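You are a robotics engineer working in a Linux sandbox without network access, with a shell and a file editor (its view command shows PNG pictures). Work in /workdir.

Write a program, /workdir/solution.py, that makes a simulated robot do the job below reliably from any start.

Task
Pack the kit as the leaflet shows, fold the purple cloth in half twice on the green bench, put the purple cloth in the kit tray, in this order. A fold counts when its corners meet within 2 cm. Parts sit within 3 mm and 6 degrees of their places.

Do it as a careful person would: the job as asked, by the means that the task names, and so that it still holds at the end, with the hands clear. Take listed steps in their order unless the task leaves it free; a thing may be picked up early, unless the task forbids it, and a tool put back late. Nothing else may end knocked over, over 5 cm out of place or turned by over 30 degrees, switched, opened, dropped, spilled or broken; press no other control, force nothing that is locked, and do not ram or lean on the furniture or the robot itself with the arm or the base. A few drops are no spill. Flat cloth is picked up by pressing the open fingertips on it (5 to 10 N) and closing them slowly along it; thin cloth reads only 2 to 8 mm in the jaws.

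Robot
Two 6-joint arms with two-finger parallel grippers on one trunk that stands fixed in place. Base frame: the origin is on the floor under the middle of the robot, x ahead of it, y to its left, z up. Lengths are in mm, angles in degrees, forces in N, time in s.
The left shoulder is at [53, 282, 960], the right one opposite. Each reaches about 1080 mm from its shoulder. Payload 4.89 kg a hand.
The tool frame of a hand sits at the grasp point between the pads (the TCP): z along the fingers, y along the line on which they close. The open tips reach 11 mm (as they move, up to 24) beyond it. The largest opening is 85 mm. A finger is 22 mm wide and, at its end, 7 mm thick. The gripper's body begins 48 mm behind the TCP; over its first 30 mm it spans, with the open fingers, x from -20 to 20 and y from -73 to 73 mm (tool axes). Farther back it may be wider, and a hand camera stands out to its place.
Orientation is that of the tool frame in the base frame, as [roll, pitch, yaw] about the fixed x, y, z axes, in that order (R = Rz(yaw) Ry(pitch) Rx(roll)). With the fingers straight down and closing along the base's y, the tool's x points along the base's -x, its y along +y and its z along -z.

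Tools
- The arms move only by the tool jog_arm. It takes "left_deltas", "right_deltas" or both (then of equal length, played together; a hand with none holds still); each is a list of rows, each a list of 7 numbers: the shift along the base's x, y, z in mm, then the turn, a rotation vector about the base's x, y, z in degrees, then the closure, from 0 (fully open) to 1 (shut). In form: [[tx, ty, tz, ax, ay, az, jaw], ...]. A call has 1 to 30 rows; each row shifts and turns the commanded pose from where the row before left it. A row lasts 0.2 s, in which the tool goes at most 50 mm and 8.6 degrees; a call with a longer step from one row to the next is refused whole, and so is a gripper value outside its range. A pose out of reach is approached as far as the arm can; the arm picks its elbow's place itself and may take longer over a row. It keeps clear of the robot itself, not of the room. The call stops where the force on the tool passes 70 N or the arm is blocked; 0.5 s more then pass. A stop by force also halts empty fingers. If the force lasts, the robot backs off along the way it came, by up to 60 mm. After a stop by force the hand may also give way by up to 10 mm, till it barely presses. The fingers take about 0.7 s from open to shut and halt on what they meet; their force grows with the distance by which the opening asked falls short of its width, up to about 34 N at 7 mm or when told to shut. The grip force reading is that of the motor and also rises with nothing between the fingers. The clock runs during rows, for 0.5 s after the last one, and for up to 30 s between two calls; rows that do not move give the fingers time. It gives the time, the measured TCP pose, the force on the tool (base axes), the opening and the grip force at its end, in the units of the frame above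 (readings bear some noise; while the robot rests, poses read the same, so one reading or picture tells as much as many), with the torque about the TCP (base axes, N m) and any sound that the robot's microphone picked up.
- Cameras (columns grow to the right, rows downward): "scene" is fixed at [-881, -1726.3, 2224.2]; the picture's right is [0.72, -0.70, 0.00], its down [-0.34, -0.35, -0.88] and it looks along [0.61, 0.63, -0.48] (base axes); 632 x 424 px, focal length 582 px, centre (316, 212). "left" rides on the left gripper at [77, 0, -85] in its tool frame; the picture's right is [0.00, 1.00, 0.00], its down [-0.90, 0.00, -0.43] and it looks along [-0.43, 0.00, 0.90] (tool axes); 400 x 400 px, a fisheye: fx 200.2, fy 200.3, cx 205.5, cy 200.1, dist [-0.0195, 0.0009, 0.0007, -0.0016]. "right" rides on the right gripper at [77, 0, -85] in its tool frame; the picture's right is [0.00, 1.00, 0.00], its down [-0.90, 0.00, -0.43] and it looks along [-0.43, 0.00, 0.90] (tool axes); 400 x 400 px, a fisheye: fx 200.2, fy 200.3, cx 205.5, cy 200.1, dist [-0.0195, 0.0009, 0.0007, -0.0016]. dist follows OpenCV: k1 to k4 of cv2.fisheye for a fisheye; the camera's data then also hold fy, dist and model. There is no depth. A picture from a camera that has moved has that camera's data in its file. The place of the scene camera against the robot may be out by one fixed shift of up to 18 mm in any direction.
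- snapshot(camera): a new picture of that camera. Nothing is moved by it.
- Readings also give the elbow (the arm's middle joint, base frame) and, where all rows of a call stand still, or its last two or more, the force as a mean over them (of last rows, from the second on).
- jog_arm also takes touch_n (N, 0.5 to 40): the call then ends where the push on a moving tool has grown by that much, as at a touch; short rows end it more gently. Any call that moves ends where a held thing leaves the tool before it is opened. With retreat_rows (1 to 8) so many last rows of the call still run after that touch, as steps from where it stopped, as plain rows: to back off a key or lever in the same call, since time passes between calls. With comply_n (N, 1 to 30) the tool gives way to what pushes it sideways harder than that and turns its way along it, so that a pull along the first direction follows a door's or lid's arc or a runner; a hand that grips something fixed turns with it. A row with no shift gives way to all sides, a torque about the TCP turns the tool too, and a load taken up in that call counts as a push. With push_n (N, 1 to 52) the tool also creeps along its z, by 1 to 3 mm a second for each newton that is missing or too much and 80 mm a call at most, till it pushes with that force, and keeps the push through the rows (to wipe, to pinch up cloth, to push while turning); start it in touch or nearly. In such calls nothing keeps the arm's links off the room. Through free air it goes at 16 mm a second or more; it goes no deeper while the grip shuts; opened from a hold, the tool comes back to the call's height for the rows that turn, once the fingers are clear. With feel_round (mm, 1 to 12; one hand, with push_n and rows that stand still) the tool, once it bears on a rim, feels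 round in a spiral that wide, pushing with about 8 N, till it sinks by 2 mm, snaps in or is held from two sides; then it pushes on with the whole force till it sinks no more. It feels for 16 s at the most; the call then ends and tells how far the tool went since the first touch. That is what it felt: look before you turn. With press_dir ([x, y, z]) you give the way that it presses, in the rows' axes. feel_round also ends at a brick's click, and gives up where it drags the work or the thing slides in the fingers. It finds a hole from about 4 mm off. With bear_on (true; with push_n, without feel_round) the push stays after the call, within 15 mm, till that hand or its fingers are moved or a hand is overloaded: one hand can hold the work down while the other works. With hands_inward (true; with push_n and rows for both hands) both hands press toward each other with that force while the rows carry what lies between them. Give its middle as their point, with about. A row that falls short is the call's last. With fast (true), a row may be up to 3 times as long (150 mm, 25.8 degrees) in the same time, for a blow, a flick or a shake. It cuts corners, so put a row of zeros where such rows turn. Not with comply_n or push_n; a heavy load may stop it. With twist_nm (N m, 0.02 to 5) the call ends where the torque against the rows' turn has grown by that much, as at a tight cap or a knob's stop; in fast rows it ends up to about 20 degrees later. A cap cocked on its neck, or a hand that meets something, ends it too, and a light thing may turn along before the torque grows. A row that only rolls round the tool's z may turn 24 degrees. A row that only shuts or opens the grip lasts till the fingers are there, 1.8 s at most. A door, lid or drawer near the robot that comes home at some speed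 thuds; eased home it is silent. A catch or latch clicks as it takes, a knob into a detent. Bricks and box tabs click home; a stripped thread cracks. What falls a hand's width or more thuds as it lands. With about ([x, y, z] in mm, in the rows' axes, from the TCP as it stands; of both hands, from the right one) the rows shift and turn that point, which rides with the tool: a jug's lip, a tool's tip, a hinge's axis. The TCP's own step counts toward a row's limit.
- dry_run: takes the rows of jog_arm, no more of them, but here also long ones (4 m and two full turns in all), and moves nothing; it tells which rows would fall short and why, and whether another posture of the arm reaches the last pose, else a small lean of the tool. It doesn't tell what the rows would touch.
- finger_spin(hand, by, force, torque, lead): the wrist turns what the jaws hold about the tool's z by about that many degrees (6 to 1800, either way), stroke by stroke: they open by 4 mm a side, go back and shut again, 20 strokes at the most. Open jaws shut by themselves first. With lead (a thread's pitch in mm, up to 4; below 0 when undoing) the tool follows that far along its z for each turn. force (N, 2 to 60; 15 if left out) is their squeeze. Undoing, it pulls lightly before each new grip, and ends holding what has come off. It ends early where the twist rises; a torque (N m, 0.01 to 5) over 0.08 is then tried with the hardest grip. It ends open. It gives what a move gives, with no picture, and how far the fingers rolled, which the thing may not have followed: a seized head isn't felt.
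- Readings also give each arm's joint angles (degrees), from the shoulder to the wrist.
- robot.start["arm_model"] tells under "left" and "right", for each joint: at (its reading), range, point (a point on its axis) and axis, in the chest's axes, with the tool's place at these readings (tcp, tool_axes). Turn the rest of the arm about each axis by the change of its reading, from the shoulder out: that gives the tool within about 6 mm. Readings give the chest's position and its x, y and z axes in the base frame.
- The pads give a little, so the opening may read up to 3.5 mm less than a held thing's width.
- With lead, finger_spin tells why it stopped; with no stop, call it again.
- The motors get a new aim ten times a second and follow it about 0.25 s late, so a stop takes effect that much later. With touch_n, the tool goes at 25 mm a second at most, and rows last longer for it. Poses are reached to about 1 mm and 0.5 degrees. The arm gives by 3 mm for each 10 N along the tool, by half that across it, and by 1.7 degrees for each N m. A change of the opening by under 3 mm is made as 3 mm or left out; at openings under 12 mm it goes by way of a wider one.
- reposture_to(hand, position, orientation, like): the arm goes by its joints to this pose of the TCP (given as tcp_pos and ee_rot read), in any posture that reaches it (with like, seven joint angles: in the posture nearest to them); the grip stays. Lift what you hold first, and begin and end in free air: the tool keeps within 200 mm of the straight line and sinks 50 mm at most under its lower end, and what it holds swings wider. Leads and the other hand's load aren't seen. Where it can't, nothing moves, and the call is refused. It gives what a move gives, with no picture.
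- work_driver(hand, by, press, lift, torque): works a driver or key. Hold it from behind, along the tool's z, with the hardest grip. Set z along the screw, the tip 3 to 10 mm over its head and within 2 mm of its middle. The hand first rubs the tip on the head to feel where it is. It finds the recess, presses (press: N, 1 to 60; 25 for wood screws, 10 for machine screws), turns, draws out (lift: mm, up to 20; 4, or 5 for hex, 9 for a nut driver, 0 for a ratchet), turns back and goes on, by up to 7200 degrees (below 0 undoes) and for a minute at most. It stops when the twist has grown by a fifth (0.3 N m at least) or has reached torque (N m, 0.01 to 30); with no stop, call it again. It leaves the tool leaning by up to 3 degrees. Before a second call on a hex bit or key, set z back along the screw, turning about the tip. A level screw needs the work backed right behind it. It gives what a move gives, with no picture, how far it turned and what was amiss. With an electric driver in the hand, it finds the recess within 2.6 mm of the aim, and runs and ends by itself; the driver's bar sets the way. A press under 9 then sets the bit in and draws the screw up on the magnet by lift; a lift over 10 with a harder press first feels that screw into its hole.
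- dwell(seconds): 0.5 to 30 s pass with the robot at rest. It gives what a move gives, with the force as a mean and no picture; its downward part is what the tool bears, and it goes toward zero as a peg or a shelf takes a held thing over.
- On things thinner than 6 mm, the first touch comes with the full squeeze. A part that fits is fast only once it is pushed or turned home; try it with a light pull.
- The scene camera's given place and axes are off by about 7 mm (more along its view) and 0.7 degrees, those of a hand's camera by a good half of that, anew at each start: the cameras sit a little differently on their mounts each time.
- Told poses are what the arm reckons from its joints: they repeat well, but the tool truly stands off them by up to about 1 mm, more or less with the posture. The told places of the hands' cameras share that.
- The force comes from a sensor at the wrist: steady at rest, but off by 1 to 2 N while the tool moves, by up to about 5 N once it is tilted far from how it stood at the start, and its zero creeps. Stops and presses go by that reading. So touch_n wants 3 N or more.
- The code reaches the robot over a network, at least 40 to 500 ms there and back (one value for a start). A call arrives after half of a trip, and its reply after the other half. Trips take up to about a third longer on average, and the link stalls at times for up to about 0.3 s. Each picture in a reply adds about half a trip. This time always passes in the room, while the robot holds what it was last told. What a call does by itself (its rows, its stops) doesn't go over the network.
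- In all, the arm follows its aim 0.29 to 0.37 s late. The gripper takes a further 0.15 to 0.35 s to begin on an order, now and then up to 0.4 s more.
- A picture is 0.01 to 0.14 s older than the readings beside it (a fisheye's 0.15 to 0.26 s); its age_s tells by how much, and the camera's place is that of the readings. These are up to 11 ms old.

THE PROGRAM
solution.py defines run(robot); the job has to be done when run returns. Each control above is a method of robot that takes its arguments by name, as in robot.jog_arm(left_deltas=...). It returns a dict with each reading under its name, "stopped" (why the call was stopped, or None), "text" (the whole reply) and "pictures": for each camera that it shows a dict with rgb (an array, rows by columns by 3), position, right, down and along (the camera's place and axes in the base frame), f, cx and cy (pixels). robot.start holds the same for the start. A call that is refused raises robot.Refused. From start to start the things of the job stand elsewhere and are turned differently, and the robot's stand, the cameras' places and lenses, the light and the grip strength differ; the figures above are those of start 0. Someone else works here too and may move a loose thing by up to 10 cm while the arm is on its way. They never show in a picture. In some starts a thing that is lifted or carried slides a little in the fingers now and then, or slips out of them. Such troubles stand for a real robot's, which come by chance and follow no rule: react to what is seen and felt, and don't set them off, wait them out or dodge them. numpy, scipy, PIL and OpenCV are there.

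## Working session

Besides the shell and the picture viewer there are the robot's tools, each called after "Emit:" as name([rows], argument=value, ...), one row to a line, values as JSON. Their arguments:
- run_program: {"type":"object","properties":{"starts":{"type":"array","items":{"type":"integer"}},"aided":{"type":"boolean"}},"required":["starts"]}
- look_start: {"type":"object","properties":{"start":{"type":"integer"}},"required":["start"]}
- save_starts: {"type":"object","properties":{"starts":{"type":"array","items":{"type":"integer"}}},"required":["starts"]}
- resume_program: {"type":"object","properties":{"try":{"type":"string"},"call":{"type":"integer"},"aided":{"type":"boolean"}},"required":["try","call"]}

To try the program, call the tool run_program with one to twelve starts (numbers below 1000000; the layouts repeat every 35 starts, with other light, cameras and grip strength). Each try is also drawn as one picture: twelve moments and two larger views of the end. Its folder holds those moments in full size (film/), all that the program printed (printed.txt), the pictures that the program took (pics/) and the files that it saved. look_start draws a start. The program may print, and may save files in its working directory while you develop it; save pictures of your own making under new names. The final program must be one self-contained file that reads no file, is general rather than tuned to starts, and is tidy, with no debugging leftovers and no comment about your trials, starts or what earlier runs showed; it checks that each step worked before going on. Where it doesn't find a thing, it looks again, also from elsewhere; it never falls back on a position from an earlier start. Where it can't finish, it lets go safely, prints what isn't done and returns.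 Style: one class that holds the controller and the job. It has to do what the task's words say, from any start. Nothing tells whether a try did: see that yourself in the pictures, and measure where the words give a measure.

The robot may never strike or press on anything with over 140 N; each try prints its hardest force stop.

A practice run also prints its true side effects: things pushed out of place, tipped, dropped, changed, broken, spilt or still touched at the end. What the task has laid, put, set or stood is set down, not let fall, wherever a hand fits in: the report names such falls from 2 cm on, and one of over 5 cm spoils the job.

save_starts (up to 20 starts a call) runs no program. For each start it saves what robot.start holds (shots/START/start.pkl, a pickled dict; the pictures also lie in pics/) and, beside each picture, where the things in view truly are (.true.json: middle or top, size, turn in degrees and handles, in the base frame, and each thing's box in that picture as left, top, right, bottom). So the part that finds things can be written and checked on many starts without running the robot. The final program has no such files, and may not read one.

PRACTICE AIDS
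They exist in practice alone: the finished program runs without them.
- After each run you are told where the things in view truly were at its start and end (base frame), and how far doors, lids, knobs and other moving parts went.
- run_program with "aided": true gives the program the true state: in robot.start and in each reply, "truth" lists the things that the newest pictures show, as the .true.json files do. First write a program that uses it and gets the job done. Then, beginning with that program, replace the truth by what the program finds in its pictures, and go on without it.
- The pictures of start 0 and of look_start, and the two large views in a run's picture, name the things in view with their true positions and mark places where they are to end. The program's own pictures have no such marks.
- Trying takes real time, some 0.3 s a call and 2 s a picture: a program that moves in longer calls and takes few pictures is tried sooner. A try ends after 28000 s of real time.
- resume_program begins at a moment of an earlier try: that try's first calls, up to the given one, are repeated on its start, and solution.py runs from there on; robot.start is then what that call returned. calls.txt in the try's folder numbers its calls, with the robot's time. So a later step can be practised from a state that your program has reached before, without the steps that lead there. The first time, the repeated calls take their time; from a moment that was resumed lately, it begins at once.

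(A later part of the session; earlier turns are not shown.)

View /workdir/tmp/a.png

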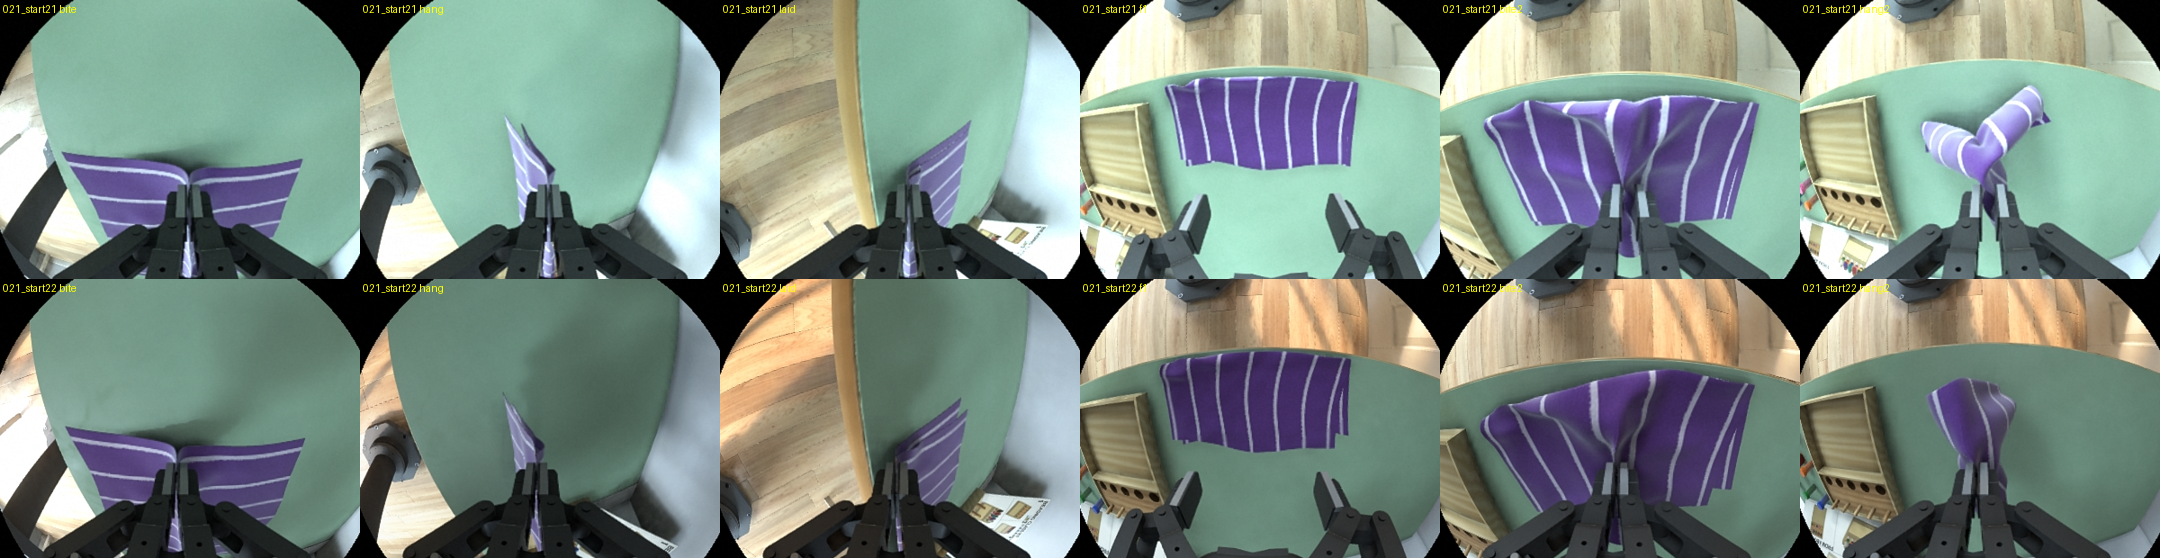

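```bash
cd /workdir; ls; wc -l src/*.py dev/*.py tools/*.py; cat build.sh; cat src/p0_head.py src/p1_move.py
```

```text
__pycache__
build.sh
dev
pics
runs
shots
solution.py
src
start0
tmp
tools
   41 src/dbg.py
  114 src/p0_head.py
   82 src/p1_move.py
  136 src/p2_see.py
   66 src/p3_plan.py
  255 src/p4_survey.py
  125 src/p5_kit.py
    6 src/p9_run.py
   89 dev/base.py
   24 dev/c1.py
    9 dev/c10.py
    6 dev/c11.py
   11 dev/c12.py
   51 dev/c13.py
   14 dev/c14.py
   27 dev/c2.py
   18 dev/c3.py
   22 dev/c4.py
   29 dev/c5.py
   50 dev/c6.py
   21 dev/c7.py
   11 dev/c8.py
   50 dev/c9.py
   25 dev/cl.py
   17 dev/e1.py
   19 dev/e2.py
   63 dev/f1.py
   70 dev/m.py
   11 dev/pn.py
   12 dev/s1.py
   20 dev/w.py
   46 tools/ba.py
   21 tools/geo.py
   16 tools/mont.py
    7 tools/off.py
   18 tools/plan_test.py
   13 tools/vw.py
   10 tools/vw2.py
   15 tools/vw3.py
 1640 total
#!/bin/bash
cd /workdir; cat src/p[0-9]*.py > solution.py; for f in "$@"; do cat $f >> solution.py; done; python -m py_compile solution.py && wc -l solution.py
"""Packs the sewing kit as its leaflet shows, folds the cloth twice and lays it in the tray."""
from dataclasses import dataclass
from itertools import combinations

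import cv2
import numpy as np
from scipy import ndimage
from scipy.optimize import least_squares, linear_sum_assignment
from scipy.spatial.transform import Rotation

HANDS = ("left", "right")
UP = np.array([0.0, 0.0, 1.0])
CAMERA = np.array([77.0, 0.0, -85.0])       # a hand's camera in its tool frame

# Sizes of the things, in mm. In the tray's frame u runs along the rack, to the right as the
# leaflet draws it, and v from the cloth's compartment toward the rack.
BENCH = 740.0
TRAY_HALF = np.array([112.0, 145.0])
TRAY_RIM, RACK_TOP, PEG_TOP, TRAY_FLOOR = BENCH + 38, BENCH + 24, BENCH + 58, BENCH + 5
HOLE_RADIUS = 11.75
SLOTS_U = 42.0 * np.arange(-2, 3)
COMPARTMENT_V, COMPARTMENT_HALF = -59.0, np.array([106.0, 80.0])
KINDS = {
    "spool": dict(radius=17.0, height=52.0, row_v=111.5, bite=8.0, seat=RACK_TOP),
    "tube": dict(radius=12.0, height=56.0, row_v=50.0, bite=5.0, seat=TRAY_FLOOR),
}
LEAFLET_LEAN = 28.0
CARRY = BENCH + 86      # the level of a carried part's foot: over everything on the bench
PAD_SPOTS = ((0, 7), (0, 13), (4, 17))      # where on a pad to take a part: across it, along it
JAW_PLAY = 3.0          # between each open finger and a part


class Failure(Exception):
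    """A step could not be done."""


@dataclass
class View:
    """A hand camera's picture, with the place and the axes (as rows) that it was taken from."""
    rgb: np.ndarray
    origin: np.ndarray
    axes: np.ndarray
    lens: dict


@dataclass(eq=False)
class Part:
    """A spool or a tube: where it stands, on which level, and the slot that it belongs in."""
    kind: str
    colour: np.ndarray
    xy: np.ndarray
    foot: float = BENCH
    slot: int = -1
    seated: bool = False

    @property
    def radius(self):
        return KINDS[self.kind]["radius"]

    @property
    def height(self):
        return KINDS[self.kind]["height"]

    @property
    def top(self):
        return self.foot + self.height


def unit(v):
    return np.asarray(v, float) / np.linalg.norm(v)


def at(xy, z):
    """Points of the plan, raised to the height z."""
    xy = np.asarray(xy, float)[..., :2]
    return np.concatenate([xy, np.broadcast_to(z, xy.shape[:-1])[..., None]], -1)


def heading(degrees):
    a = np.radians(degrees)
    return np.stack([np.cos(a), np.sin(a)], -1)


def bearing(v):
    return float(np.degrees(np.arctan2(v[1], v[0])))


def turn(axis, degrees):
    return Rotation.from_rotvec(np.asarray(axis, float) * degrees, degrees=True).as_matrix()


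def attitude(toward, lean, flipped=False):
    """Tool axes for fingers that lean toward a bearing and close across it.

    The camera is below the leaning hand, or on top of it when flipped.
    """
    down = np.diag([1.0, -1.0, -1.0]) if flipped else np.diag([-1.0, 1.0, -1.0])
    return turn(UP, toward) @ turn([0, -1, 0], lean) @ down


def chroma(rgb):
    """Red and blue against green, as log ratios: the colour apart from the light's strength."""
    log = np.log(np.maximum(rgb, 0) + 10.0)
    return log[..., [0, 2]] - log[..., 1:2]


def warmth(rgb):
    return chroma(rgb) @ np.float32([1, -1])


def yellowness(rgb):
    return np.maximum(np.minimum(rgb[..., 0], rgb[..., 1]) - rgb[..., 2], 0)


class KitPacker:
    """The controller of the two arms and the job that they do."""

    def __init__(self, robot):
        self.robot = robot
        self.reading = robot.start
        self.gap = {hand: 85.0 for hand in HANDS}
        self.mount = {hand: np.zeros(6) for hand in HANDS}
        self.parts = []
        self.tray_middle = self.tray_axes = self.leaflet_foot = None

    # ------------------------------------------------------------------ moving

    def pose(self, hand):
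        axes = Rotation.from_euler("xyz", self.reading[hand + "_ee_rot"], degrees=True).as_matrix()
        return np.array(self.reading[hand + "_tcp_pos"], float), axes

    def play(self, *legs, step=45.0, twist=8.0, **options):
        """Moves through the legs and tells whether the hands got to the end of them.

        A leg maps hands to (position, axes, gap), where None keeps what is; under "rows" it may
        name the least number of rows that it lasts.
        """
        hands = [hand for hand in HANDS if any(hand in leg for leg in legs)]
        now = {hand: (*self.pose(hand), self.gap[hand]) for hand in hands}
        rows = {hand: [] for hand in hands}
        for leg in legs:
            count, changes = leg.get("rows", 1), {}
            for hand in hands:
                old = now[hand]
                new = now[hand] = [o if n is None else n for o, n in zip(old, leg.get(hand, old))]
                shift = np.asarray(new[0], float) - old[0]
                swing = Rotation.from_matrix(new[1] @ old[1].T).as_rotvec(degrees=True)
                count = int(np.ceil(max(count, np.linalg.norm(shift) / step, np.linalg.norm(swing) / twist)))
                changes[hand] = np.r_[shift, swing], old[2], new[2]
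            for hand, (change, old_gap, new_gap) in changes.items():
                for gap in np.linspace(old_gap, new_gap, count + 1)[1:]:
                    rows[hand].append([*(change / count).tolist(), float(np.clip(1 - gap / 85, 0, 1))])
        for hand in hands:
            self.gap[hand] = now[hand][2]
        for first in range(0, len(rows[hands[0]]), 30):
            deltas = {hand + "_deltas": rows[hand][first:first + 30] for hand in hands}
            self.reading = self.robot.jog_arm(**deltas, **options)
            if self.reading["stopped"] or any("out of reach" in key for key in self.reading):
                return False
        return True

    def go(self, hand, position=None, axes=None, gap=None, rows=1, **options):
        return self.play({hand: (position, axes, gap), "rows": rows}, **options)

    def settle(self, hand, position, axes):
        """Takes out what is left of a move's error."""
        for _ in range(3):
            here, turned = self.pose(hand)
            if (np.linalg.norm(here - position) < 0.3
                    and Rotation.from_matrix(turned @ axes.T).magnitude() < np.radians(0.2)):
                break
            self.go(hand, position, axes, rows=2)

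    def look(self, hand):
        self.reading = self.robot.dwell(seconds=0.5)        # a picture lags, so come to rest first
        return self.as_view(hand, self.robot.snapshot(camera=hand)["pictures"][hand])

    def look_from(self, hand, place, axes):
        """Brings the hand's camera to a place, or as near to it as the arm gets, and looks."""
        self.go(hand, np.asarray(place, float) - axes @ CAMERA, axes)
        return self.look(hand)

    @staticmethod
    def in_reach(hand, position, axes):
        """Whether the arm gets to the pose without being stretched out or wound up at the wrist."""
        side = 1 if hand == "left" else -1
        wrist = position - 241.8 * axes[:, 2] - [60, 420 * side, 960]
        across = np.hypot(*wrist[:2])
        if across < 250:
            return False
        forward = at(heading(bearing(wrist) + side * np.degrees(np.arcsin(133.7 / across))), 0)
        link = unit(np.cross(axes[:, 2], np.cross(UP, forward)))
        forearm = wrist - 100 * link
        roll = np.degrees(np.arctan2(axes[:, 1] @ link, -axes[:, 0] @ link))
        return bool(np.hypot(forearm @ forward, forearm[2]) < 803 and -120 < roll < 170)
```

```bash
cd /workdir; cat src/p2_see.py src/p3_plan.py
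```

```text
    # ------------------------------------------------------------------ seeing

    def as_view(self, hand, picture):
        """The picture with the camera's place corrected by the mount's measured error."""
        axes = np.array([picture[k] for k in ("right", "down", "along")], float)
        origin, axes = self.remount(np.array(picture["position"], float), axes, self.mount[hand])
        return View(np.asarray(picture["rgb"], np.float32), origin, axes, picture)

    @staticmethod
    def remount(origin, axes, error):
        return origin + error[:3] @ axes, turn(error[3:], 1) @ axes

    @staticmethod
    def sample(view, points):
        """The colours in which a two-dimensional array of points in the room appears."""
        q = (points - view.origin) @ view.axes.T
        off_axis = np.hypot(q[..., 0], q[..., 1]) + 1e-9
        angle = np.arctan2(off_axis, q[..., 2])
        lens = view.lens
        spread = angle * np.polyval([*lens["dist"][::-1], 1.0], angle ** 2) / off_axis
        cols = (lens["cx"] + lens["f"] * spread * q[..., 0]).astype(np.float32)
        rows = (lens["cy"] + lens["fy"] * spread * q[..., 1]).astype(np.float32)
        return cv2.remap(view.rgb, cols, rows, cv2.INTER_CUBIC)

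    def plan_view(self, view, z, middle, half, step=1.0):
        """The picture laid out on the level z, and the x and y of each of its pixels."""
        span = np.arange(-half, half + step, step)
        grid = np.stack(np.meshgrid(span, span, indexing="ij"), -1) + middle[:2]
        return self.sample(view, at(grid, z)), grid

    @staticmethod
    def ring_mean(image, inner, outer):
        span = np.arange(-int(outer) - 1, int(outer) + 2)
        r = np.hypot(span[:, None], span)
        kernel = np.clip(np.minimum(r - inner, outer - r) + 0.5, 0, 1).astype(np.float32)
        return cv2.filter2D(image, -1, kernel / kernel.sum())

    @staticmethod
    def peaks(score, least, grid, most=14):
        found = np.argwhere((score == ndimage.maximum_filter(score, 21)) & (score > least))
        found = found[np.argsort(-score[tuple(found.T)])][:most]
        return [grid[tuple(k)] for k in found]

    def ring_colour(self, view, xy, z, radii):
        points = xy + np.asarray(radii, float)[:, None, None] * heading(np.arange(0, 360, 15))
        return np.median(self.sample(view, at(points, z)).reshape(-1, 3), 0)

    def fit_circle(self, view, kind, xy, z):
        """The middle of a hole or of a part's top near xy, from its edges; None if there is none."""
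        xy = np.array(xy[:2], float)
        start = xy.copy()
        offsets = np.arange(-6, 6.01, 0.25)
        edges = {"hole": [(HOLE_RADIUS, 1)], "tube": [(11.8, 1)], "spool": [(8.9, -1), (14.0, 1)]}[kind]
        faint = {"hole": 0.1, "tube": 2.0, "spool": 0.4}[kind]
        for window in (4.0, 2.5, 1.5, 1.2):
            spokes = heading(np.arange(0, 360, 7.5))
            if kind == "tube":      # toward the camera the cap's side hides the edge of its top
                away = (xy - view.origin[:2]) / (view.origin[2] - z)
                spokes = spokes[spokes @ away > -0.03]
                own = self.ring_colour(view, xy, z, [2, 4, 6])
            misses, strengths = [], []
            for radius, sign in edges:
                rgb = self.sample(view, at(xy + spokes[:, None] * (radius + offsets)[:, None], z))
                if kind == "tube":
                    level = np.linalg.norm(rgb - own, axis=-1)
                    level += 60 * np.linalg.norm(chroma(rgb) - chroma(own), axis=-1)
                else:
                    level = yellowness(rgb) if kind == "spool" else np.sqrt(np.maximum(rgb.sum(-1), 1))
                slope = np.maximum(sign * ndimage.gaussian_filter1d(level, 1.5, order=1), 0)
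                weight = (slope * np.exp(-0.5 * (offsets / window) ** 2)) ** 4 + 1e-12
                misses.append(weight @ offsets / weight.sum(1))
                strengths.append(weight.max(1) ** 0.25)
            misses, strengths = np.concatenate(misses), np.concatenate(strengths)
            terms = np.c_[np.tile(spokes, (len(edges), 1)), np.repeat(np.eye(len(edges)), len(spokes), 0)]
            clear = np.minimum(strengths / min(np.median(strengths), 3 * faint), 1)
            weight = clear
            for _ in range(6):
                normal = terms.T @ (terms * weight[:, None]) + np.diag([0.1, 0.1] + [4.0] * len(edges))
                fit = np.linalg.solve(normal, terms.T @ (weight * misses))
                left = misses - terms @ fit
                weight = clear / (1 + (left / 0.4) ** 2)
            xy += fit[:2]
        on_circle = np.mean((np.abs(left) < 0.7) & (clear > 0.3))
        self.dbg = (on_circle, fit[2:], np.median(strengths))
        if (on_circle < 0.65 or np.abs(fit[2:]).max() > 1.3 or np.median(strengths) < faint
                or np.linalg.norm(xy - start) > 9):
            return None
        return xy

    def find_holes(self, view, middle, half):
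        image, grid = self.plan_view(view, RACK_TOP, middle, half)
        light = np.log(np.maximum(image.mean(-1), 0) + 10)
        around = self.ring_mean(light, 13.5, 16.5)
        uneven = np.sqrt(np.maximum(self.ring_mean(light ** 2, 13.5, 16.5) - around ** 2, 0))
        score = around - self.ring_mean(light, -1, 10) - 1.5 * uneven
        fits = [self.fit_circle(view, "hole", xy, RACK_TOP) for xy in self.peaks(score, 0.25, grid)]
        return [xy for xy in fits if xy is not None]

    def find_tops(self, view, kind, foot, middle, half):
        """The parts of one kind that stand upright on the level foot, as (xy, colour)."""
        z = foot + KINDS[kind]["height"]
        image, grid = self.plan_view(view, z, middle, half)
        if kind == "spool":
            span = np.arange(-16, 17)
            r = np.hypot(span[:, None], span)
            rings = np.exp(-0.5 * ((r - 7.3) / 1.8) ** 2) + 0.7 * np.exp(-0.5 * ((r - 15.2) / 1.5) ** 2)
            rings = np.where(r < 16.5, rings - rings[r < 16.5].mean(), 0).astype(np.float32)
            yellow = yellowness(image)
            spread = self.ring_mean(yellow ** 2, -1, 16.5) - self.ring_mean(yellow, -1, 16.5) ** 2
            score = cv2.filter2D(yellow, -1, rings / np.sqrt((rings ** 2).sum() * (r < 16.5).sum()))
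            guesses = self.peaks(score / np.sqrt(np.maximum(spread, 0) + 9), 0.35, grid)
        else:
            tint = chroma(image)
            inside = self.ring_mean(tint, -1, 9.5)
            uneven = np.sqrt(np.maximum(self.ring_mean(tint ** 2, -1, 9.5) - inside ** 2, 0).sum(-1))
            contrast = np.linalg.norm(inside - self.ring_mean(tint, 13, 17), axis=-1)
            guesses = self.peaks(contrast - 1.5 * uneven, 0.12, grid, 24)
        tops = []
        for guess in guesses:
            xy = self.fit_circle(view, kind, guess, z)
            if xy is None or any(np.linalg.norm(xy - other) < 15 for other, _ in tops):
                continue
            colour = self.top_colour(view, kind, xy, z)
            if colour is not None:
                tops.append((xy, colour))
        return tops

    def top_colour(self, view, kind, xy, z):
        """The tint of a part's top and, for a spool, its lightness against its own yellow ring."""
        if kind == "tube":
            rgb = self.ring_colour(view, xy, z, [2, 5, 8])
            return np.r_[chroma(rgb), 0.0] if np.linalg.norm(chroma(rgb)) > 0.45 else None
        rgb = self.ring_colour(view, xy, z, [11, 12])
        ring = self.ring_colour(view, xy, z, [7, 8])
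        return np.r_[chroma(rgb), np.log((rgb.mean() + 10) / (ring.mean() + 10))]

    # ------------------------------------------------------------------ planning grasps

    def on_tray(self, u, v):
        return self.tray_middle + np.stack(np.broadcast_arrays(u, v), -1) @ self.tray_axes

    def slot_place(self, kind, slot):
        return self.on_tray(SLOTS_U[slot], KINDS[kind]["row_v"])

    @staticmethod
    def hand_shape(gap):
        """Points on the outside of a hand, in its tool frame."""
        half = gap / 2
        blocks = [  # half width, inner and outer side, from and to along the fingers
            (11, half, half + 7, -15, 22), (14, half + 5, half + 22, -30, -18), (18, half, half + 30, -48, -32),
            (20, 0, max(half + 30, 62), -78, -48), (42, 0, 45, -160, -80), (60, 0, 60, -290, -170)]
        points = [[x, side * y, z] for width, inner, outer, back, front in blocks for side in (-1, 1)
                  for x in (-width, 0, width) for y in (inner, outer) for z in np.linspace(back, front, 5)]
        return np.array(points + [CAMERA + 22 * side * d for d in np.eye(3) for side in (-1, 1)])

    def clearance(self, part, xy, points):
        """The room between points of a hand and everything but the part, which is to stand at xy."""
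        posts = [(*other.xy, other.radius, other.top) for other in self.parts if other is not part]
        posts += [(*peg, 5, PEG_TOP) for peg in self.slot_place("spool", np.arange(5))
                  if np.linalg.norm(peg - xy) > 10]
        posts = np.array(posts)[:, None]
        low = points[points[:, 2] < CARRY + 10]
        by_posts = np.maximum(np.linalg.norm(low[:, :2] - posts[..., :2], axis=-1) - posts[..., 2],
                              low[:, 2] - posts[..., 3])
        outside = (np.abs((low[:, :2] - self.tray_middle) @ self.tray_axes.T) - TRAY_HALF).max(1)
        by_walls = np.maximum(np.maximum(outside, -outside - 6), low[:, 2] - TRAY_RIM)
        leaflet = self.leaflet_foot - 8 + (points[:, 2] - BENCH) * np.tan(np.radians(LEAFLET_LEAN))
        return float(min(by_posts.min(), by_walls.min(), (leaflet - points[:, 0]).min()))

    def best_approach(self, hand, part, xy, top, lean, grip):
        """The most room that a hand can have with the part's top at a place, and its axes for that."""
        flipped = hand == "right"
        shape = self.hand_shape(2 * part.radius + 2 * JAW_PLAY)
        best = (-np.inf, None)
        for toward in range(10, 131, 5) if flipped else range(-120, 31, 5):
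            axes = attitude(toward, lean, flipped)
            tcp = at(xy, top) - axes @ grip
            if self.in_reach(hand, tcp, axes) and self.in_reach(hand, tcp + 80 * UP, axes):
                room = self.clearance(part, xy, tcp + shape @ axes.T)
                room = min(room, 6) + 0.05 * min(room, 20) - 0.004 * abs(abs(toward) - 65)
                if room > best[0]:
                    best = (room, axes)
        return best

    def plan_transfer(self, hand, part, xy, foot):
        """How to take the part and stand it at xy: the tool's axes at either end, which have one
        lean so that the part stays upright, and the place of the part's top in the tool frame."""
        best = (1.0, None)
        flipped = hand == "right"
        for lean in range(15, 51, 5) if flipped else (5, 15, 25):
            up = attitude(0, lean, flipped)[2]
            for rank, (across, along) in enumerate(PAD_SPOTS):
                grip = np.array([across if flipped else -across, 0, along]) + KINDS[part.kind]["bite"] * up
                room_to, put = self.best_approach(hand, part, xy, foot + part.height, lean, grip)
                if room_to > best[0]:
                    room_from, take = self.best_approach(hand, part, part.xy, part.top, lean, grip)
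                    worth = min(room_from, room_to) - 0.03 * abs(lean - 35) - 0.7 * rank
                    if worth > best[0]:
                        best = (worth, (take, put, grip))
                        self.dbg = min(room_from, room_to), rank
        return best[1]
```

```bash
cd /workdir; cat src/p4_survey.py src/p5_kit.py src/p9_run.py src/dbg.py
```

```text
    # ------------------------------------------------------------------ the tray, the parts, the leaflet

    def find_row(self, view):
        """The rack's five holes, or the tubes in them, in a row; None if not all of them show."""
        middle = view.origin[:2] + view.axes[2, :2] * 100
        points = self.find_holes(view, middle, 340)
        if any(part.seated and part.kind == "tube" for part in self.parts):
            points += [xy for xy, _ in self.find_tops(view, "tube", TRAY_FLOOR, middle, 340)]
        for first, last in combinations(points, 2):
            if abs(np.linalg.norm(last - first) / np.ptp(SLOTS_U) - 1) < 0.1:
                row = np.linspace(first, last, 5)
                misses = np.linalg.norm(row[:, None] - np.array(points), axis=-1)
                if misses.min(1).max() < 4:
                    return np.array(points)[misses.argmin(1)]
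        return None

    def compartment_side(self, view, row):
        """The side of the row on which the tray goes on for the longer way: 1 left, -1 right, 0 unclear."""
        along = unit(row[-1] - row[0])
        across = np.array([-along[1], along[0]])
        wood = np.median(warmth(self.sample(view, at((row[1:] + row[:-1])[None] / 2, RACK_TOP))))

        def wooden(us, side):
            spots = row[2] + np.array(us)[:, None, None] * along + side * np.arange(115, 180, 8)[:, None] * across
            return np.mean(warmth(self.sample(view, at(spots, TRAY_RIM))) > wood - 0.35)

        left, right = (wooden((-90, -45, 0, 45, 90), side) - wooden((-130, 130), side) for side in (1, -1))
        return np.sign(left - right) if max(left, right) > 0.7 and abs(left - right) > 0.25 else 0

    def set_tray(self, middle, yaw):
        self.tray_middle, self.tray_axes = np.asarray(middle), heading(np.array([yaw, yaw + 90]))

    def find_tray(self, hand):
        """Looks over the bench till the rack shows; gives the view and the row of holes in it."""
        axes = attitude(50, 25, True) if hand == "right" else attitude(-10, 10)
        places = [(790, 40, 1040), (700, 120, 1040), (830, 150, 1040), (720, -80, 1040), (850, -40, 1000)]
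        if self.tray_middle is not None:
            places.insert(0, (*self.tray_middle - [10, 30 if hand == "right" else -30], 1020))
        for place in places:
            view = self.look_from(hand, place, axes)
            row = self.find_row(view)
            side = 0 if row is None else self.compartment_side(view, row)
            if side:
                row = row[::-1] if side > 0 else row
                yaw = bearing(row[-1] - row[0])
                self.set_tray(row.mean(0) - KINDS["tube"]["row_v"] * heading(yaw + 90), yaw)
                return view, row
        raise Failure("the kit tray is not to be seen")

    def calibrate(self, hand):
        """Finds how the hand's camera sits on its mount, from views of the rack from several sides."""
        if hand == "right":
            sides = [((-10, -40, 950), attitude(100, 30, True)), ((-20, -30, 950), attitude(45, 42, True)),
                     ((-60, 30, 990), attitude(60, 10, True))]
        else:
            sides = [((-10, 110, 970), attitude(-90, 10)), ((-110, 40, 960), attitude(-10, 10)),
                     ((-70, -40, 1000), attitude(35, 0))]
        sights = [self.find_tray(hand)]
        for offset, axes in sides * 2:
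            view = self.look_from(hand, at(self.slot_place("tube", 2), 0) + offset, axes)
            row = self.find_row(view)
            if row is not None and (row[-1] - row[0]) @ self.tray_axes[0] < 0:
                row = row[::-1]
            if row is not None and np.linalg.norm(row[2] - sights[0][1][2]) < 14:
                sights.append((view, row))
            else:
                again = self.find_tray(hand)
                if np.linalg.norm(again[1][2] - sights[0][1][2]) > 4:       # the tray has been moved
                    sights = [again]
            if len(sights) == 4:
                break
        rays = [(at(row, self.row_levels()) - view.origin) @ view.axes.T for view, row in sights]

        def misfit(x):
            self.set_tray(x[6:8], x[8])
            misses = [x[:6] / [4, 4, 7, 0.4, 0.4, 0.4]]
            for (view, _), ray in zip(sights, rays):
                origin, axes = self.remount(view.origin, view.axes, x[:6])
                ray = ray @ axes
                seen = origin[:2] + ray[:, :2] * ((self.row_levels() - origin[2]) / ray[:, 2])[:, None]
                off = seen - self.slot_place("tube", np.arange(5))
                misses += [off.mean(0) / 0.4, (off - off.mean(0)).ravel() / 0.25]
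            return np.concatenate(misses)

        start = np.r_[np.zeros(6), self.tray_middle, bearing(self.tray_axes[0])]
        found = least_squares(misfit, start, loss="soft_l1").x
        self.set_tray(found[6:8], found[8])
        self.mount[hand] = self.mount[hand] + found[:6]

    def row_levels(self):
        """The level of what shows in each slot of the tubes' row: the hole's rim or a tube's top."""
        levels = np.full(5, RACK_TOP)
        for part in self.parts:
            if part.seated and part.kind == "tube":
                levels[part.slot] = part.top
        return levels

    def track_tray(self, view, near):
        """Corrects the tray's place from the holes and parts that show around a point of it."""
        marks = [("hole", self.slot_place("tube", slot), RACK_TOP, 1.0)
                 for slot in np.flatnonzero(self.row_levels() == RACK_TOP)]
        marks += [(part.kind, self.slot_place(part.kind, part.slot), part.top, 0.1)
                  for part in self.parts if part.seated]
        pairs = [(xy, self.fit_circle(view, kind, xy, z), trust / (1 + (np.linalg.norm(xy - near) / 80) ** 2))
                 for kind, xy, z, trust in marks]
        pairs = [pair for pair in pairs if pair[1] is not None]
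        if len(pairs) < 2:
            return False
        expected, seen, weight = (np.array(column) for column in zip(*pairs))
        was, now = np.average(expected, 0, weight), np.average(seen, 0, weight)
        a, b = expected - was, seen - now
        angle = np.arctan2(weight @ (a[:, 0] * b[:, 1] - a[:, 1] * b[:, 0]), weight @ (a * b).sum(1) + 600)
        spin = turn(UP, np.degrees(angle))[:2, :2]
        if np.average(np.linalg.norm(a @ spin.T - b, axis=1), weights=weight) > 1.5:
            return False
        self.set_tray(now + spin @ (self.tray_middle - was), bearing(self.tray_axes[0]) + np.degrees(angle))
        for part in self.parts:
            if part.seated:
                part.xy = self.slot_place(part.kind, part.slot)
        return True

    def standing_parts(self, view, foot=BENCH):
        """The parts that stand upright on a level, well inside the view."""
        middle = view.origin[:2] + view.axes[2, :2] * 60
        found = [Part(kind, colour, xy, foot) for kind in KINDS
                 for xy, colour in self.find_tops(view, kind, foot, middle, 1.15 * (view.origin[2] - foot))]

        def is_side_of(part, other):
            body = (view.origin[:2] - other.xy) * other.height / (view.origin[2] - foot)
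            share = np.clip((part.xy - other.xy) @ body / (body @ body + 1e-6), 0, 1)
            return (part.kind == "tube" and (share > 0 or other.kind == "spool")
                    and np.linalg.norm(other.xy + share * body - part.xy) < other.radius + 3)

        def on_level(part):
            return (np.abs(self.tray_axes @ (part.xy - self.tray_middle)) < TRAY_HALF).all() == (foot > BENCH)

        return [part for part in found if on_level(part)
                and np.linalg.norm(part.xy - view.origin[:2]) < 1.1 * (view.origin[2] - part.top)
                and not any(other is not part and is_side_of(part, other) for other in found)]

    def survey(self):
        """Looks over the bench's right end from one place after another.

        After each look it yields the view and the parts that two views so far agree on.
        """
        once, twice = [], []
        for place, toward in (((760, -190, 1060), 25), ((790, -290, 1010), 80), ((720, -90, 1010), 40),
                              ((870, -190, 1010), 35), ((660, -260, 1010), 25), ((780, -420, 1010), 60),
                              ((840, -300, 990), 25), ((840, -90, 990), 60), ((680, -150, 990), 90)):
            view = self.look_from("right", place, attitude(toward, 25, True))
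            seen = self.standing_parts(view)
            for part in seen:
                if any(self.alike(part, other) and np.linalg.norm(part.xy - other.xy) < 6 for other in once):
                    twice = [other for other in twice if not self.alike(part, other)
                             and np.linalg.norm(part.xy - other.xy) > 20] + [part]
            once += seen
            yield view, twice

    def find_parts(self):
        """Finds the five spools and the five tubes; gives the views that it took."""
        views = []
        for view, parts in self.survey():
            views.append(view)
            if all(sum(part.kind == kind for part in parts) == 5 for kind in KINDS):
                self.parts = parts
                return views
        raise Failure("five spools and five tubes are not to be seen")

    def find_again(self, part):
        """Looks for a part that is not where it was, and notes where the other loose ones are now."""
        for _, parts in self.survey():
            found = False
            for seen in parts:
                known = min((other for other in self.parts if other.kind == seen.kind),
                            key=lambda other: self.colour_gap(seen, other))
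                if not known.seated:
                    known.xy, known.foot = seen.xy, seen.foot
                    found |= known is part
            if found:
                return
        raise Failure(f"a {part.kind} is lost")

    @staticmethod
    def colour_gap(part, other):
        return np.linalg.norm((part.colour - other.colour) * [1, 0.6, 0.8])

    def alike(self, part, other):
        return part.kind == other.kind and self.colour_gap(part, other) < 0.33

    def find_drawing(self, view):
        """The leaflet's drawing of the kit from above: its place, and its colours by kind and slot."""
        lean = np.radians(LEAFLET_LEAN)
        right, up = np.array([0.0, -1.0, 0.0]), np.array([np.sin(lean), 0.0, np.cos(lean)])
        corner = np.array([(self.leaflet_foot or 980) - 40 * np.tan(lean), view.origin[1] + 330, BENCH - 40])

        def in_room(pixels):
            return corner + pixels[..., :1] * right + pixels[..., 1:] * up

        page = self.sample(view, in_room(np.stack(np.meshgrid(np.arange(660.0), np.arange(380.0)), -1)))
        warm = cv2.GaussianBlur(warmth(page), (0, 0), 1)
        light = page.min(-1)
        brown = (warm - np.median(warm[light >= np.percentile(light, 85)]) > 0.24) & (page.max(-1) > 35)
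        brown = cv2.morphologyEx(brown.astype(np.uint8), cv2.MORPH_OPEN, np.ones((3, 3)))
        for outline in cv2.findContours(brown, cv2.RETR_EXTERNAL, cv2.CHAIN_APPROX_SIMPLE)[0]:
            hull = cv2.convexHull(outline)
            middle, size, angle = cv2.minAreaRect(hull)
            if not (50 < min(size) < 130 and abs(max(size) / min(size) - 1.3) < 0.2
                    and cv2.contourArea(hull) > 0.88 * size[0] * size[1]):
                continue
            box = cv2.boxPoints((middle, size, angle))
            box = hull[np.linalg.norm(hull[:, 0] - box[:, None], axis=-1).argmin(1), 0].astype(np.float32)
            for start in range(4):
                corners = np.roll(box, start, 0)
                if np.linalg.norm(corners[1] - corners[0]) > np.linalg.norm(corners[2] - corners[1]):
                    continue
                to_page = cv2.getPerspectiveTransform(
                    np.float32(TRAY_HALF * [[-1, -1], [1, -1], [1, 1], [-1, 1]]), corners)

                def dots(v, radius, warp=to_page):
                    spots = np.c_[SLOTS_U, np.full(5, v)][:, None] + radius * heading(np.arange(0, 360, 20))
                    return np.median(self.sample(view, in_room(cv2.perspectiveTransform(spots, warp))), 1)

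                rack, tubes = dots(79, 4), dots(KINDS["tube"]["row_v"], 3)
                spools = dots(KINDS["spool"]["row_v"], 10)
                if (np.ptp(chroma(rack), axis=0).max() < 0.2
                        and np.linalg.norm(chroma(tubes) - chroma(rack), axis=1).min() > 0.2):
                    ray = in_room(np.array(middle)) - view.origin
                    place = view.origin + ray * (BENCH + 56 - view.origin[2]) / ray[2]
                    return place, {"tube": np.c_[chroma(tubes), np.zeros(5)],
                                   "spool": np.c_[chroma(spools), np.log(spools.mean(1) / rack.mean(1))]}
        return None

    def read_leaflet(self, views):
        """Gives each part its slot, by the colours in the leaflet's drawing of the kit from above."""
        sights = [sight for sight in map(self.find_drawing, views) if sight]
        place = sights[0][0] if sights else np.array([1000.0, -170.0, BENCH + 56])
        for offset in ((-125, -20, 170), (-130, -70, 170), (-130, 40, 180), (-190, -130, 230), (-190, 110, 230)):
            sight = self.find_drawing(self.look_from("right", place + offset, attitude(25, 55, True)))
            if sight is None:
                continue
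            self.leaflet_foot = sight[0][0] - 56 * np.tan(np.radians(LEAFLET_LEAN))
            agreement = []
            for kind, drawn in sight[1].items():
                parts = [part for part in self.parts if part.kind == kind]
                drawn, real = (c - c.mean(0) for c in (drawn, np.array([part.colour for part in parts])))
                likeness = real @ drawn.T / np.linalg.norm(real) / np.linalg.norm(drawn)
                rows, slots = linear_sum_assignment(likeness, maximize=True)
                agreement.append(likeness[rows, slots].sum())
                for part, slot in zip(parts, slots):
                    part.slot = int(slot)
            self.dbg = agreement
            if min(agreement) > 0.85:
                return
        raise Failure("the leaflet cannot be read")

    # ------------------------------------------------------------------ packing the kit

    def park(self, hand):
        if hand == "left":
            self.go(hand, [600, 520, 1030], attitude(0, 0), 85)
        else:
            self.go(hand, [600, -150, 960], attitude(50, 20, True), 85)

    def rise(self, hand, level):
        here = self.pose(hand)[0]
        return here[2] >= level or self.go(hand, at(here, level), step=30)

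    def spot_part(self, view, part, radius):
        """The middle of a part's top if it shows within some distance of where it should be."""
        for xy, colour in self.find_tops(view, part.kind, part.foot, part.xy, radius + 20):
            seen = Part(part.kind, colour, xy)
            known = min((other for other in self.parts if other.kind == part.kind),
                        key=lambda other: self.colour_gap(seen, other))
            if known is part and np.linalg.norm(xy - part.xy) < radius:
                return xy
        return None

    def take(self, hand, part, axes, grip):
        """Closes the fingers on a standing part and lifts it; False if it is not there."""
        def tcp(above=0.0):
            return at(part.xy, part.top + above) - axes @ grip

        opening = 2 * (part.radius + JAW_PLAY)
        self.rise(hand, CARRY + 30)
        self.go(hand, at(tcp(), CARRY + 35), axes, opening + 20)
        xy = self.spot_part(self.look(hand), part, 12)
        if xy is None:
            return False
        part.xy = xy
        self.go(hand, tcp(28), axes, opening, rows=3)
        xy = self.spot_part(self.look(hand), part, 5)
        if xy is None:
            return False
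        part.xy = xy
        self.go(hand, tcp(28), axes)
        if not self.go(hand, tcp(), axes, step=5, touch_n=6):
            self.rise(hand, CARRY + 30)
            return False
        self.settle(hand, tcp(), axes)
        self.go(hand, gap=0)
        if abs(self.reading[hand + "_finger_gap"] - 2 * part.radius) > 4:
            self.go(hand, gap=opening)
            self.rise(hand, CARRY + 30)
            return False
        return self.go(hand, tcp(CARRY - part.foot), step=25)

    def holds(self, hand, part):
        return self.reading[hand + "_finger_gap"] > 2 * part.radius - 6

    def insert(self, hand, part, axes, grip):
        """Stands the held part on its peg or in its hole and lets go; False if it is lost on the way."""
        seat = KINDS[part.kind]["seat"]
        behind = heading(bearing(axes[:, 2]))
        for distance in (85, 120, 60):
            self.go(hand, at(self.slot_place("tube", part.slot) - distance * behind, CARRY + part.height)
                    - axes @ grip, axes, step=35)
            view = self.look(hand)
            if not self.holds(hand, part):
                return False
            if self.track_tray(view, self.slot_place(part.kind, part.slot)):
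                break
            self.find_tray(hand)
        else:
            raise Failure("the rack is not to be made out")
        here, turned = self.pose(hand)
        top = here + turned @ grip
        xy = self.fit_circle(view, part.kind, top, top[2])
        self.dbg = None if xy is None else (xy - top[:2]).round(1)
        if xy is not None:
            grip = turned.T @ (at(xy, top[2]) - here)

        def tcp(foot):
            return at(self.slot_place(part.kind, part.slot), foot + part.height) - axes @ grip

        entry = (PEG_TOP if part.kind == "spool" else RACK_TOP) + 5
        self.play({hand: (tcp(CARRY), axes, None)}, {hand: (tcp(entry), axes, None)}, step=20)
        self.settle(hand, tcp(entry), axes)
        self.go(hand, tcp(seat - 3), axes, step=3, touch_n=5)
        self.note("down", hand, self.pose(hand)[0] - tcp(seat))
        if self.pose(hand)[0][2] > tcp(seat + 4)[2] and self.holds(hand, part):
            self.go(hand, rows=10, push_n=8, press_dir=[0, 0, -1], feel_round=4)
            self.note("felt", hand, self.pose(hand)[0] - tcp(seat))
        self.go(hand, gap=2 * (part.radius + JAW_PLAY))
        self.go(hand, self.pose(hand)[0] + 55 * UP, step=20)
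        return True

    def is_seated(self, hand, part):
        """Checks by sight that the part stands in its slot, and notes that."""
        placed = Part(part.kind, part.colour, self.slot_place(part.kind, part.slot), KINDS[part.kind]["seat"])
        xy = self.fit_circle(self.look(hand), part.kind, placed.xy, placed.top)
        self.note("seated", hand, None if xy is None else self.tray_axes @ (xy - placed.xy))
        if xy is not None and np.linalg.norm(xy - placed.xy) < 3.5:
            part.xy, part.foot, part.seated = placed.xy, placed.foot, True
        return part.seated

    def pack_part(self, part):
        for _ in range(5):
            plan = self.plan_transfer("right", part, self.slot_place(part.kind, part.slot), KINDS[part.kind]["seat"])
            if plan is None:
                print("no plan")
                return
            take, put, grip = plan
            if self.take("right", part, take, grip) and self.insert("right", part, put, grip) \
                    and self.is_seated("right", part):
                return
            self.go("right", gap=85)
            self.find_again(part)
        raise Failure(f"a {part.kind} does not go into its place")

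    def pack_kit(self):
        self.play({"left": ([600, 520, 1030], None, None), "right": ([700, -220, 1000], attitude(-70, 0), None)},
                  {"right": ([720, -100, 980], attitude(50, 25, True), None)})
        self.calibrate("right")
        self.read_leaflet(self.find_parts())
        for kind in KINDS:
            for part in sorted((part for part in self.parts if part.kind == kind),
                               key=lambda part: -self.slot_place(kind, part.slot)[1]):
                self.pack_part(part)
        self.park("right")

    def work(self):
        self.pack_kit()


def run(robot):
    KitPacker(robot).work()


import pickle, traceback
class Spy:
    def __init__(s, robot): s.r = robot; s.start = robot.start; s.Refused = robot.Refused; s.truth = {}; s.n = 0; s.calls = 0; s.take(robot.start)
    def take(s, r):
        for t in r.get('truth') or []:
            s.truth[t['name'] + ('^' if 'top' in t else '')] = t
    def __getattr__(s, k):
        f = getattr(s.r, k)
        def g(**kw):
            r = f(**kw); s.take(r); s.last = r; s.calls += 1
            if r.get('stopped') and 'as much as was asked' not in r['stopped']: print(f'   #{s.calls} STOP', r['stopped'][:150])
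            if any('reach' in x for x in r): print(f'   #{s.calls} REACH')
            if k == 'jog_arm':
                for x in r:
                    if 'sound' in x or 'heard' in x or 'microph' in x: print(f'   #{s.calls}', x, str(r[x])[:80])
            return r
        return g
class Dev(KitPacker):
    def look(s, hand):
        v = super().look(hand); r = s.robot; r.n += 1
        import sys
        fr = sys._getframe(1); fr = fr.f_back if fr.f_code.co_name == 'look_from' else fr
        d = dict(v.lens); d.update(cam=hand, tag=fr.f_code.co_name, truth=r.last.get('truth'), mount=s.mount[hand], call=r.calls,
                                   read={k: x for k, x in s.reading.items() if k not in ('pictures', 'truth', 'text', 'arm_model')})
        pickle.dump(d, open(f'v{r.n:03d}_{hand}_{d["tag"]}.pkl', 'wb'))
        return v
    def note(s, tag, hand, v):
        print(tag, None if v is None else np.round(v, 1).tolist(), *([s.dbg, s.reading[hand + '_finger_gap']] if tag == 'down' else []), end='\n' if tag == 'seated' else ' ')
    def calibrate(s, hand):
        super().calibrate(hand); t = s.robot.truth.get('kit tray')
        print('cal', hand, s.mount[hand].round(1), t and ((s.tray_middle - t['centre'][:2]).round(1), round(bearing(s.tray_axes[0]) - t['yaw'], 1)))
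    def pack_part(s, part):
        print(f'#{s.robot.calls} {part.kind[0]}{part.slot}', end=' '); super().pack_part(part)
    def find_again(s, part):
        print('AGAIN', s.robot.n, end=' '); super().find_again(part); print(part.xy.round(), end=' ')
def run(robot):
    d = Dev(Spy(robot))
    try: d.work()
    except Exception: print(traceback.format_exc()[-700:])
```

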